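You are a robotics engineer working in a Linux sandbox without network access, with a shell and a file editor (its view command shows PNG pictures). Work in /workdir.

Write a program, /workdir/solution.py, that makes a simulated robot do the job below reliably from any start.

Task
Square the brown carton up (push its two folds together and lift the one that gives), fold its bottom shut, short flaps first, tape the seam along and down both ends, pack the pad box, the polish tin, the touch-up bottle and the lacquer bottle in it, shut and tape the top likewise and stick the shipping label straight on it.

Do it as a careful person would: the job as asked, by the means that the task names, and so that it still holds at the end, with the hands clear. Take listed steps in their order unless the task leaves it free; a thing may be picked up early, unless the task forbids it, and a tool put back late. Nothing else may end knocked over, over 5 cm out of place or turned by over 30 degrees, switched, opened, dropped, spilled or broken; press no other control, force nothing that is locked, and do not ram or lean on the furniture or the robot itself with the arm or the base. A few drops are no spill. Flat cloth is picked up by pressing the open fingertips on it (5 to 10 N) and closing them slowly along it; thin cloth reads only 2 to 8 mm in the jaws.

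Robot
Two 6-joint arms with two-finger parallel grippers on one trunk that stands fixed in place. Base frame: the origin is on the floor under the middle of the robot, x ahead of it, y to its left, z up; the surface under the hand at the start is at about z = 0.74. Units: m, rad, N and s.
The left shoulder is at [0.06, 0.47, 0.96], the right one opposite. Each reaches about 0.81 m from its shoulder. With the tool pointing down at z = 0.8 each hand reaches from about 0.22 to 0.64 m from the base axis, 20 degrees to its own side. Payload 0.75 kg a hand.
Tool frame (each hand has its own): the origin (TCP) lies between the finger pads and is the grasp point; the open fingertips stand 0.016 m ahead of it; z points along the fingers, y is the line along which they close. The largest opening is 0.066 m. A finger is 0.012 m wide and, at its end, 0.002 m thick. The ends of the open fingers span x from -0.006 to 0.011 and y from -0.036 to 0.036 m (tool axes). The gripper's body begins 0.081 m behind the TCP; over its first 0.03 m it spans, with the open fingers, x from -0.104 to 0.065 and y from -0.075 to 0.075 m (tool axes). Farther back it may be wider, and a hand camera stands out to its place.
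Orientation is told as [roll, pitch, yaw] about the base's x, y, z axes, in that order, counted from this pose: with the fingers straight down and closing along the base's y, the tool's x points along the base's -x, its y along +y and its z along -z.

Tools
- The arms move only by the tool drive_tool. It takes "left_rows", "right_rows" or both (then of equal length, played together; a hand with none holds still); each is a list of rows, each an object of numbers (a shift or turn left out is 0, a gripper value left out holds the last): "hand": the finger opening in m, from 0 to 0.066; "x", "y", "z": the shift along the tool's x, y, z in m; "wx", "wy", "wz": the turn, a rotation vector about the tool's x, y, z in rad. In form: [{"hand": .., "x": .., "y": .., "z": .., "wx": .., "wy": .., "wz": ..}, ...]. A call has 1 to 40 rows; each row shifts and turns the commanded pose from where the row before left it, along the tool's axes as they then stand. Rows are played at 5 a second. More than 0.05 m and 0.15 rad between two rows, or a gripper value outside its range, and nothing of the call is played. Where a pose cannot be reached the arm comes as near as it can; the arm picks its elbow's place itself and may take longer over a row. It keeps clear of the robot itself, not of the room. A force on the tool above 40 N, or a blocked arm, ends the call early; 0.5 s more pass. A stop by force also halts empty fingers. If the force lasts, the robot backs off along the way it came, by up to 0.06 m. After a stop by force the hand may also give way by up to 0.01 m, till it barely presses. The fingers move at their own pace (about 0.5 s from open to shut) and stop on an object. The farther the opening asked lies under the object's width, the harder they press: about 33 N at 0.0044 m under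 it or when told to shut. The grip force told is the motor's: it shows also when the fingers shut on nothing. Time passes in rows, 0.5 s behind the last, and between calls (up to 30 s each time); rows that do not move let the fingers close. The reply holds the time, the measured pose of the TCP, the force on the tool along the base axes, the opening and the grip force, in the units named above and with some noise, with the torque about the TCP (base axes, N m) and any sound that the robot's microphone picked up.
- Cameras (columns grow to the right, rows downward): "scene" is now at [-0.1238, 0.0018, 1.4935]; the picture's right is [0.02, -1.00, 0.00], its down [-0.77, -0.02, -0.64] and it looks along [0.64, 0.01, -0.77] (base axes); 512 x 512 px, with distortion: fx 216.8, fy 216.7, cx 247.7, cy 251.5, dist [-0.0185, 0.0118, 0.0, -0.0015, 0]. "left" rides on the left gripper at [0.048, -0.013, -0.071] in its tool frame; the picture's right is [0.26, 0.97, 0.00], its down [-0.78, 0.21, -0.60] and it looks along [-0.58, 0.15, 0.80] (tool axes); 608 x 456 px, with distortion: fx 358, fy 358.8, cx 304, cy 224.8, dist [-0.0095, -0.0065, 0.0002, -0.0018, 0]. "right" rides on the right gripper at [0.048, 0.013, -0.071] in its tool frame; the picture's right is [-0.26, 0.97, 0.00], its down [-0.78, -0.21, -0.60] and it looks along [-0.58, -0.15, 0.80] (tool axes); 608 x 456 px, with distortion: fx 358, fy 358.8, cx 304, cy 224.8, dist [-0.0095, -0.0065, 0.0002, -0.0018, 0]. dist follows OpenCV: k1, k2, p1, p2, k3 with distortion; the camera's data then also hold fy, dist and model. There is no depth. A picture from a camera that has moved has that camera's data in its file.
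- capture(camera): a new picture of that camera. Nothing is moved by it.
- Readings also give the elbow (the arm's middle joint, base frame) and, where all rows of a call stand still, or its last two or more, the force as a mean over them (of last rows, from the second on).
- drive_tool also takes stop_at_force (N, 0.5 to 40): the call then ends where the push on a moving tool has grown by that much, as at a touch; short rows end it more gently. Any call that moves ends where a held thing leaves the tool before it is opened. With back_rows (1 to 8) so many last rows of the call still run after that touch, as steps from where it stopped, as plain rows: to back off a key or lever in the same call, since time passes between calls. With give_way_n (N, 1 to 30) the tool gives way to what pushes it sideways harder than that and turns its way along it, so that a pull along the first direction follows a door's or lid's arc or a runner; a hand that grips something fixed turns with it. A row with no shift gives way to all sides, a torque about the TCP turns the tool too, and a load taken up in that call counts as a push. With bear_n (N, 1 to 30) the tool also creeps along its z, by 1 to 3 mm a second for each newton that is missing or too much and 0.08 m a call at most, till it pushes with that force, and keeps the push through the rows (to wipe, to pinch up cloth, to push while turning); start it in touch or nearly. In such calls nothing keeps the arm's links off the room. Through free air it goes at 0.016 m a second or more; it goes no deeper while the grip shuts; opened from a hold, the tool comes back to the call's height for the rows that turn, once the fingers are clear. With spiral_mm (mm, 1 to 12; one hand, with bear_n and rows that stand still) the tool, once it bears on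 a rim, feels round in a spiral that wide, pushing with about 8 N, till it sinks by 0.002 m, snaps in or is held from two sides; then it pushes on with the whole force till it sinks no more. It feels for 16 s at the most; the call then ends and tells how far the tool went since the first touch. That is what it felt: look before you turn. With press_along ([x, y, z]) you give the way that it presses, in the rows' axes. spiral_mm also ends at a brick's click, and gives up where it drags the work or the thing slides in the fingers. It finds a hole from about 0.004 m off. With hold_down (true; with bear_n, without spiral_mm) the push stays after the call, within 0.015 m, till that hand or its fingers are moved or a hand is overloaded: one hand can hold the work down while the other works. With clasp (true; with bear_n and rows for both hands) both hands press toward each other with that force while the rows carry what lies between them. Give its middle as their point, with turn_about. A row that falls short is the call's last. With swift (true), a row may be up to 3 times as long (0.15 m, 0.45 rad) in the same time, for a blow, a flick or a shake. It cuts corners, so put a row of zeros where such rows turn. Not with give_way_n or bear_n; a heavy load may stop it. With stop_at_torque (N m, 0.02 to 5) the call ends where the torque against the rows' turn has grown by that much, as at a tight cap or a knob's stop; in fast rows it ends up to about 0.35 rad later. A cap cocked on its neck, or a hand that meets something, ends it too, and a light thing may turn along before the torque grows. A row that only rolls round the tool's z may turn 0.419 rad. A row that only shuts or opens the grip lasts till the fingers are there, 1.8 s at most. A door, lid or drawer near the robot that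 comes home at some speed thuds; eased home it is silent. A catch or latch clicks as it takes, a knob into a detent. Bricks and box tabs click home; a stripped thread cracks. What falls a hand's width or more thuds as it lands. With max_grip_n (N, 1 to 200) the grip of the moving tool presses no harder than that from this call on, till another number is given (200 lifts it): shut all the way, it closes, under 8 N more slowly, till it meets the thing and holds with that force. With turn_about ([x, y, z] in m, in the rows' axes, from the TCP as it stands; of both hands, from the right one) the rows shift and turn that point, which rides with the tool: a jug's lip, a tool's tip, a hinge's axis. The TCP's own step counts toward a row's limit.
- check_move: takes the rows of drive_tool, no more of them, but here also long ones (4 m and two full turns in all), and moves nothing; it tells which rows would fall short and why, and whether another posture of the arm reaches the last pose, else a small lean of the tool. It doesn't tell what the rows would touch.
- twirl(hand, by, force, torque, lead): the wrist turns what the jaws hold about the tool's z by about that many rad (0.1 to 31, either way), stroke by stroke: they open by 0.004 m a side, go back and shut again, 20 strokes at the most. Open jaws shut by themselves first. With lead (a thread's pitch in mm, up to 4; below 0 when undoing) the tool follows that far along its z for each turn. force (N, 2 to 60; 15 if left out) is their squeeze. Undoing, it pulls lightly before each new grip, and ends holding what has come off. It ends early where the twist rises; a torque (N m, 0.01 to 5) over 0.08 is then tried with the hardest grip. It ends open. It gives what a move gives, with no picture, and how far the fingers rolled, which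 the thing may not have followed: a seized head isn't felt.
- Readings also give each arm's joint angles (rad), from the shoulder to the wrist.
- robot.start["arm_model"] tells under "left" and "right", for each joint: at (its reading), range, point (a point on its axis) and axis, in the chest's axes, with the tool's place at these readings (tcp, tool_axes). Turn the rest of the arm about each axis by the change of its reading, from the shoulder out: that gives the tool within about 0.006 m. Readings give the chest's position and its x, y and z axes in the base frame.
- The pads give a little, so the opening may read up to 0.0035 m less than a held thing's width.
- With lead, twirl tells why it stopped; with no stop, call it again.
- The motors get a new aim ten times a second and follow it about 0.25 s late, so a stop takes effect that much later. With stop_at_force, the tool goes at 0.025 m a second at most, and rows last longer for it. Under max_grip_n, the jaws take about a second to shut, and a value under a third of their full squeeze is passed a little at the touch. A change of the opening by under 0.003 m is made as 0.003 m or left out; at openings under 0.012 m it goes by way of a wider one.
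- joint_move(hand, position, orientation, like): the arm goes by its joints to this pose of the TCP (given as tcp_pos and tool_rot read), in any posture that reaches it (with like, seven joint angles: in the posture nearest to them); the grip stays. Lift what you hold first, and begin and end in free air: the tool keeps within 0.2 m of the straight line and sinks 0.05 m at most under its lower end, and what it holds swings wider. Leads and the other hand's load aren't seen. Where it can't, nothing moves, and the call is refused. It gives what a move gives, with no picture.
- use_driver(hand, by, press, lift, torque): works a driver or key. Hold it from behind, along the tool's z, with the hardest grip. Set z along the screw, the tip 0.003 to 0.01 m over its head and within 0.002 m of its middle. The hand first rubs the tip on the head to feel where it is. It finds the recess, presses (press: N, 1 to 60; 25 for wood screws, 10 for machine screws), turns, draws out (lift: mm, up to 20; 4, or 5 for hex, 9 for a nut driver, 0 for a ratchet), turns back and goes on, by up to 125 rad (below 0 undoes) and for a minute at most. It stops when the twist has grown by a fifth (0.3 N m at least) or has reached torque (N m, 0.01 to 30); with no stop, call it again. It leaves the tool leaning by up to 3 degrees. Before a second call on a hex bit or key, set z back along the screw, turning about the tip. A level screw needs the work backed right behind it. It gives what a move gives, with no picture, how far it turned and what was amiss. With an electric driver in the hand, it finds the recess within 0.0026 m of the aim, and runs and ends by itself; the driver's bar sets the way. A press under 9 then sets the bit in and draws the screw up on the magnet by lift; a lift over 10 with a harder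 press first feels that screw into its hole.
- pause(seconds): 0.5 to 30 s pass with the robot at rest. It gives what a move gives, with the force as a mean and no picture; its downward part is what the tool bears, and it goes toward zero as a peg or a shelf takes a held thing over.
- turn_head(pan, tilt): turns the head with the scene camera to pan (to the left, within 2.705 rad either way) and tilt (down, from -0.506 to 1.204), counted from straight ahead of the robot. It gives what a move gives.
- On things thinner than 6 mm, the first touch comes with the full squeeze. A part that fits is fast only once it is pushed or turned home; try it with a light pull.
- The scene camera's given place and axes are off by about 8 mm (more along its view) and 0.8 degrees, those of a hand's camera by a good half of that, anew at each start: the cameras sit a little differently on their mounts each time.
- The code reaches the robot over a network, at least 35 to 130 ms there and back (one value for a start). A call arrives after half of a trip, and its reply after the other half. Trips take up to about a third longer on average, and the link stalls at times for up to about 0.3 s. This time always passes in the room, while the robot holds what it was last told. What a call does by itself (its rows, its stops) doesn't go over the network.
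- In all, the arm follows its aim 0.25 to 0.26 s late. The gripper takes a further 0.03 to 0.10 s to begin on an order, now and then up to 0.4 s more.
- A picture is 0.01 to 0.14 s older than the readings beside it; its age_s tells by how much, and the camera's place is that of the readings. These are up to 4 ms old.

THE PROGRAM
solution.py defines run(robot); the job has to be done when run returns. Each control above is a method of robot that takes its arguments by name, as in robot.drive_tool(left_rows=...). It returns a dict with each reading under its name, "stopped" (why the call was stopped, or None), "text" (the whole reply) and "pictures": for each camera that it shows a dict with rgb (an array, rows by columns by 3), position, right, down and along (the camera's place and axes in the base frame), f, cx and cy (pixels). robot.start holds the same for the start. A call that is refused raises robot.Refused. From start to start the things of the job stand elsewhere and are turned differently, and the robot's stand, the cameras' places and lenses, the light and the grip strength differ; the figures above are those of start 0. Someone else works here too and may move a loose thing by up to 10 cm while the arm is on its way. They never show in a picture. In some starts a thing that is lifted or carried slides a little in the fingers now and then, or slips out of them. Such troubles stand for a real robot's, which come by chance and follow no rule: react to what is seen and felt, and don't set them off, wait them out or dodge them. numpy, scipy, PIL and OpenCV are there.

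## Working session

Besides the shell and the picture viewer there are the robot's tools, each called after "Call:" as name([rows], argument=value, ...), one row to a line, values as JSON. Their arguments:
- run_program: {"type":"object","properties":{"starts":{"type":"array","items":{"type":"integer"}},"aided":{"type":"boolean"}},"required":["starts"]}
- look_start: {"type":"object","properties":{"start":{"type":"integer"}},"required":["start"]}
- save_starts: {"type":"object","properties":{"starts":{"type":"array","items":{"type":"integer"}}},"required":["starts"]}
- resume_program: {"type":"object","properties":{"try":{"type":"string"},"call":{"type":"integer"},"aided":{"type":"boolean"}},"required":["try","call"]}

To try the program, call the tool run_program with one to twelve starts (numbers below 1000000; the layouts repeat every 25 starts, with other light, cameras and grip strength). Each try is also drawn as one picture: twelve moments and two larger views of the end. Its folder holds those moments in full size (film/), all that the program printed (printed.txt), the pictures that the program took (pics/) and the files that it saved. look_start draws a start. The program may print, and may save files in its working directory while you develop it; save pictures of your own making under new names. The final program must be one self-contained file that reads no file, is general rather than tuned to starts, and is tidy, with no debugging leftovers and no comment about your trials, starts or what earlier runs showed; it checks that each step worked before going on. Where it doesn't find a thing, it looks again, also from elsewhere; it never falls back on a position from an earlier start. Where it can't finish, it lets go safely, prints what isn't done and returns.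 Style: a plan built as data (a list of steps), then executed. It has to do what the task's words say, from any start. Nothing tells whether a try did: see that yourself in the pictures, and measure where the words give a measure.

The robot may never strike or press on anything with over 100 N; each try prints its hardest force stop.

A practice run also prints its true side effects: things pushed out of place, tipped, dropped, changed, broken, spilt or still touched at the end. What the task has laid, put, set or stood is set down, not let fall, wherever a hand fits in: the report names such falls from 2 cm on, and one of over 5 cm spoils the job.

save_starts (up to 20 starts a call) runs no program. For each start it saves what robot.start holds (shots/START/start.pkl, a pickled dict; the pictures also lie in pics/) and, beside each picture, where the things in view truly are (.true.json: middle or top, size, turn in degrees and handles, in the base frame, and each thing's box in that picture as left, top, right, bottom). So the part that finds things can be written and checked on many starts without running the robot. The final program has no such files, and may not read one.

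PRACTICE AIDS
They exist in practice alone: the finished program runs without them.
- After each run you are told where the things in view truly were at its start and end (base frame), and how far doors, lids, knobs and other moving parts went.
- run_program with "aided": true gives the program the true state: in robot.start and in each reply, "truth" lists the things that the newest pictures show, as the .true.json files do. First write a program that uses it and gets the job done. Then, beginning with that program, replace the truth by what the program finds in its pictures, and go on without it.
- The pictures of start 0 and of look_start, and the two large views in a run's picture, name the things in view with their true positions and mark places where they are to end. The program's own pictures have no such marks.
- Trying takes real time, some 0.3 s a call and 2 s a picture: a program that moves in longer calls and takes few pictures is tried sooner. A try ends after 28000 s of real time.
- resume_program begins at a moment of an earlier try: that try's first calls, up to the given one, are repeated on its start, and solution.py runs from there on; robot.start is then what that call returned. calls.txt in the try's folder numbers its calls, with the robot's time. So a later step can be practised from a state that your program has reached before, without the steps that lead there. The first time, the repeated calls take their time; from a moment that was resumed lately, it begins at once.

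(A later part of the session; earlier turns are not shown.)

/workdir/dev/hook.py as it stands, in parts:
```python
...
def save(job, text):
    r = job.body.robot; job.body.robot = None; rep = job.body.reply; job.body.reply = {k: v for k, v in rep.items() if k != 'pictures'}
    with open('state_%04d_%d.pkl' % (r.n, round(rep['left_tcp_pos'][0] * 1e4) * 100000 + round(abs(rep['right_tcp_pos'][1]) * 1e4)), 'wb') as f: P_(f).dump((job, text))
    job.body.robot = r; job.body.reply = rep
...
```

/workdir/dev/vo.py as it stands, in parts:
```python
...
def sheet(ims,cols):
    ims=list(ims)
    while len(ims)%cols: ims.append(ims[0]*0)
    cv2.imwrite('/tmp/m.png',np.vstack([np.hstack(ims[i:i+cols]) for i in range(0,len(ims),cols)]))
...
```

View /tmp/m.png

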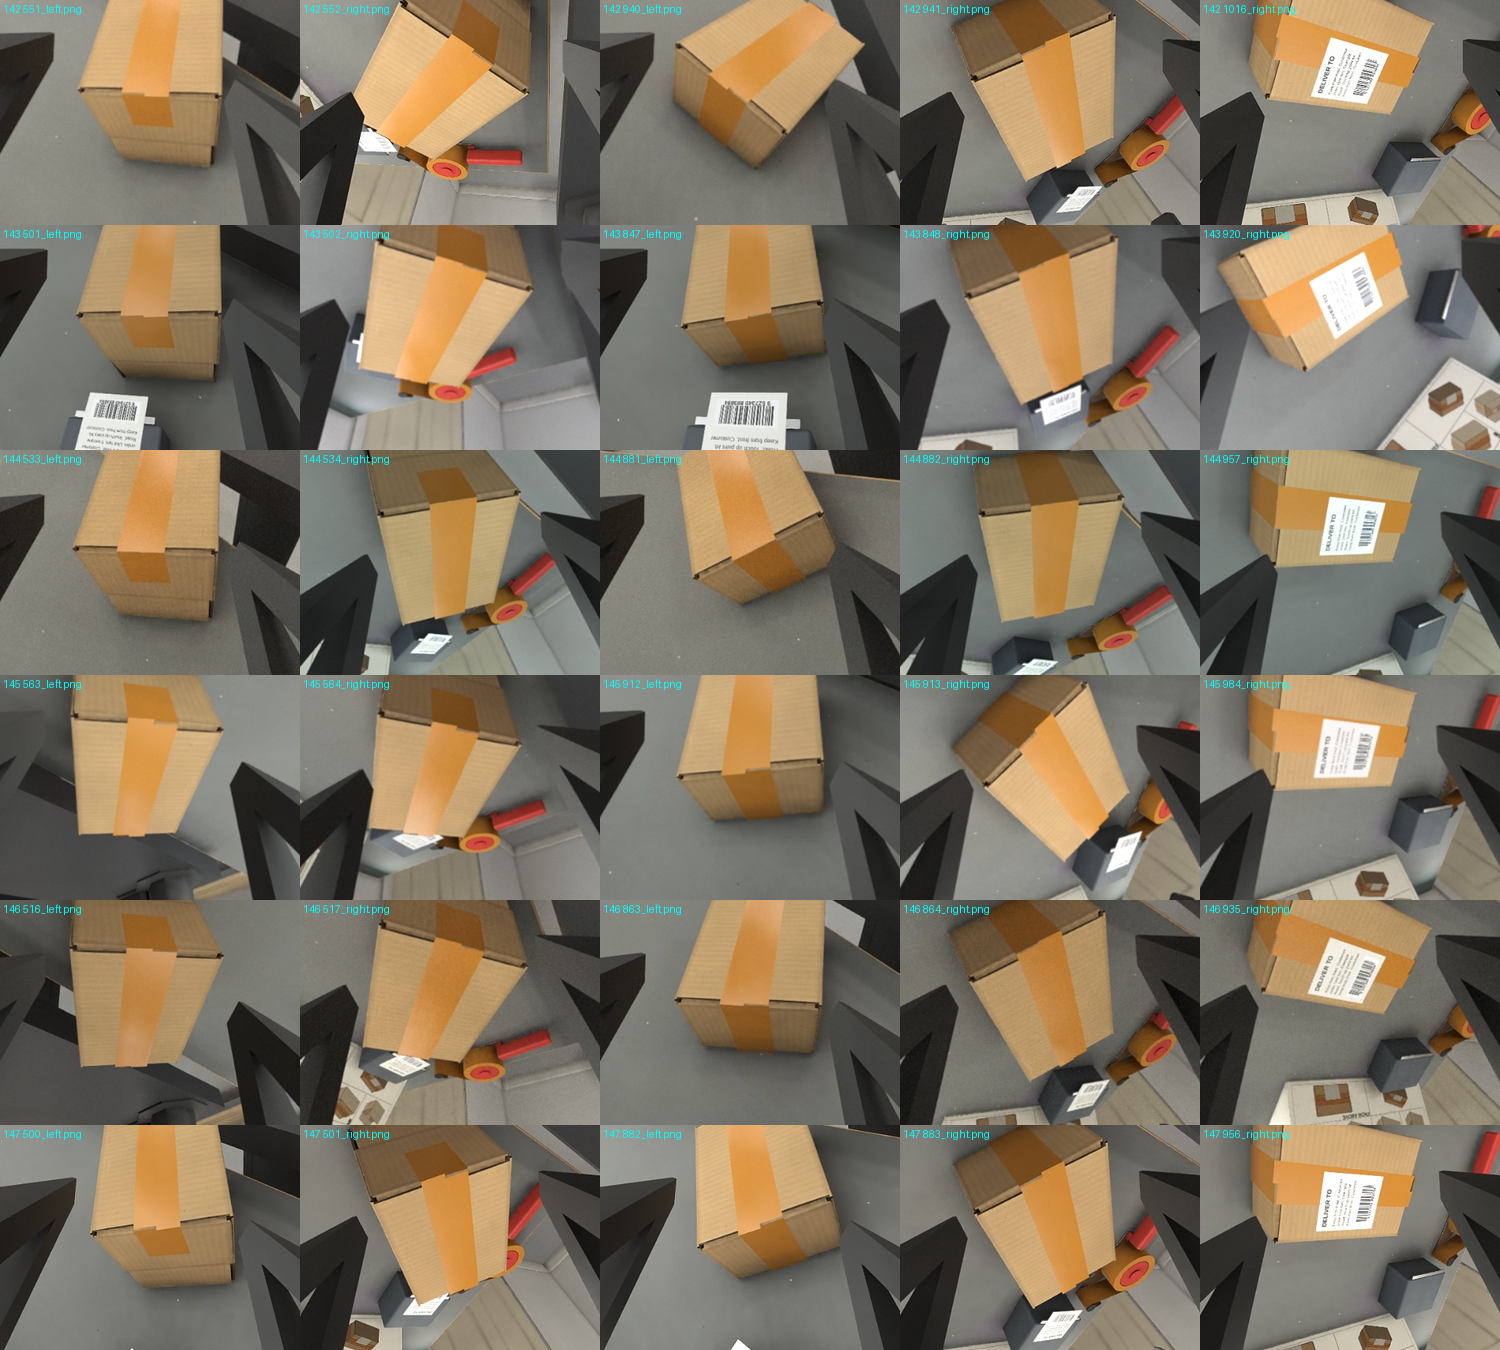

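```bash
cd /workdir; python - <<'EOF'
import os,numpy as np,cv2
from PIL import Image,ImageDraw
W,H=330,248; sheet=Image.new('RGB',(4*W,3*H))
for i,s in enumerate(range(136,148)):
    d='/workdir/runs/108_start%d/pics/'%s
    P={int(f.split('_')[0]):f for f in os.listdir(d) if f.endswith('png')}
    for n in sorted(P,reverse=True):
        if 'right' in P[n] and n-1 not in P:
            im=Image.open(d+P[n]).convert('RGB'); h=cv2.cvtColor(np.array(im),cv2.COLOR_RGB2HSV)
            if ((abs(h[...,0].astype(int)-98)<8)&(h[...,1]>110)&(h[...,2]>50)).sum()>700: break
    im=im.crop((124,30,484,300)).resize((W,H),Image.LANCZOS); ImageDraw.Draw(im).text((3,3),'%d %s'%(s,P[n]),fill=(0,255,255)); sheet.paste(im,(i%4*W,i//4*H))
sheet.save('/tmp/m.png')
EOF
python dev/lint.py; grep -n -i -E "start [0-9]|run [0-9]|trial|debug|todo|open\(|pickle|truth" solution.py; python -c "import ast;ast.parse(open('solution.py').read());print('parses')"
```

```text
unused [] [] set()
twice set()
long [] trailing [] lines 2737
861:        def misfit(trial):
862:            trial_shape, trial_frames = model(trial)
863:            trial_corners = corners_of(trial_shape)
864:            errors = np.concatenate([outline.errors(views[number], trial_corners, trial_frames[number]) / tolerance
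866:            return np.r_[np.sign(errors) * np.sqrt(np.log1p(errors ** 2)), 2 * (trial - guess) / spread]
parses
```

View /tmp/m.png

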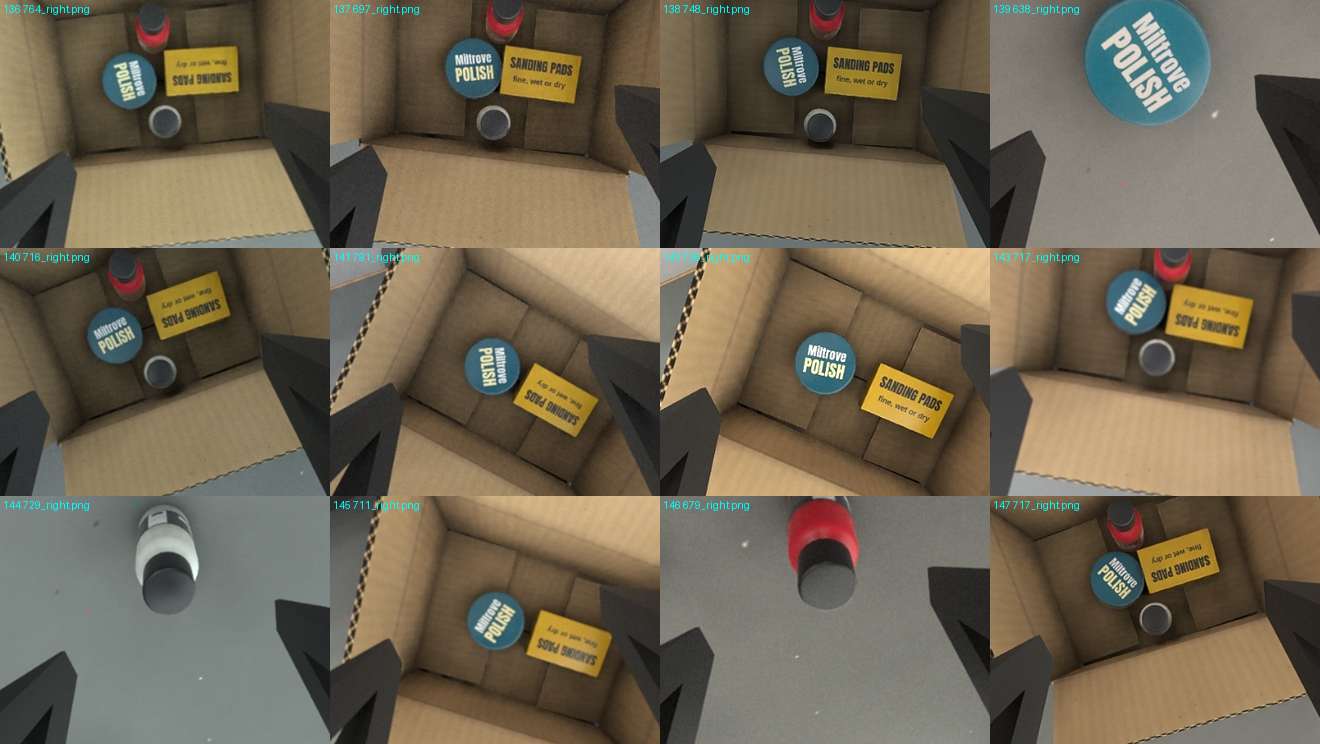

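```bash
cd /workdir && python - <<'EOF'
import os
from PIL import Image,ImageDraw
W,H=330,248; sheet=Image.new('RGB',(3*W,2*H))
for i,(s,top) in enumerate({139:876,141:1000,142:940,144:881,145:912,146:863}.items()):
    d='/workdir/runs/108_start%d/pics/'%s
    P={int(f.split('_')[0]):f for f in os.listdir(d) if f.endswith('png')}
    n=max(n for n in P if n<top-90 and 'right' in P[n] and n-1 not in P)
    im=Image.open(d+P[n]).convert('RGB').crop((104,0,504,300)).resize((W,H),Image.LANCZOS); ImageDraw.Draw(im).text((3,3),'%d %s'%(s,P[n]),fill=(0,255,255)); sheet.paste(im,(i%3*W,i//3*H))
sheet.save('/tmp/m.png')
EOF
cmp solution.py runs/108_start136/solution.py && echo "solution.py is the tried file"
```

```text
solution.py is the tried file
```

View /tmp/m.png

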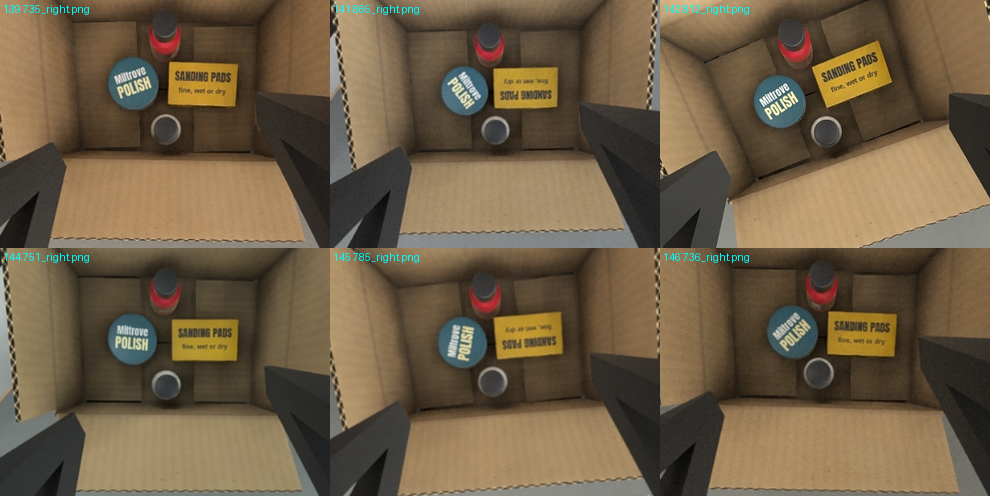

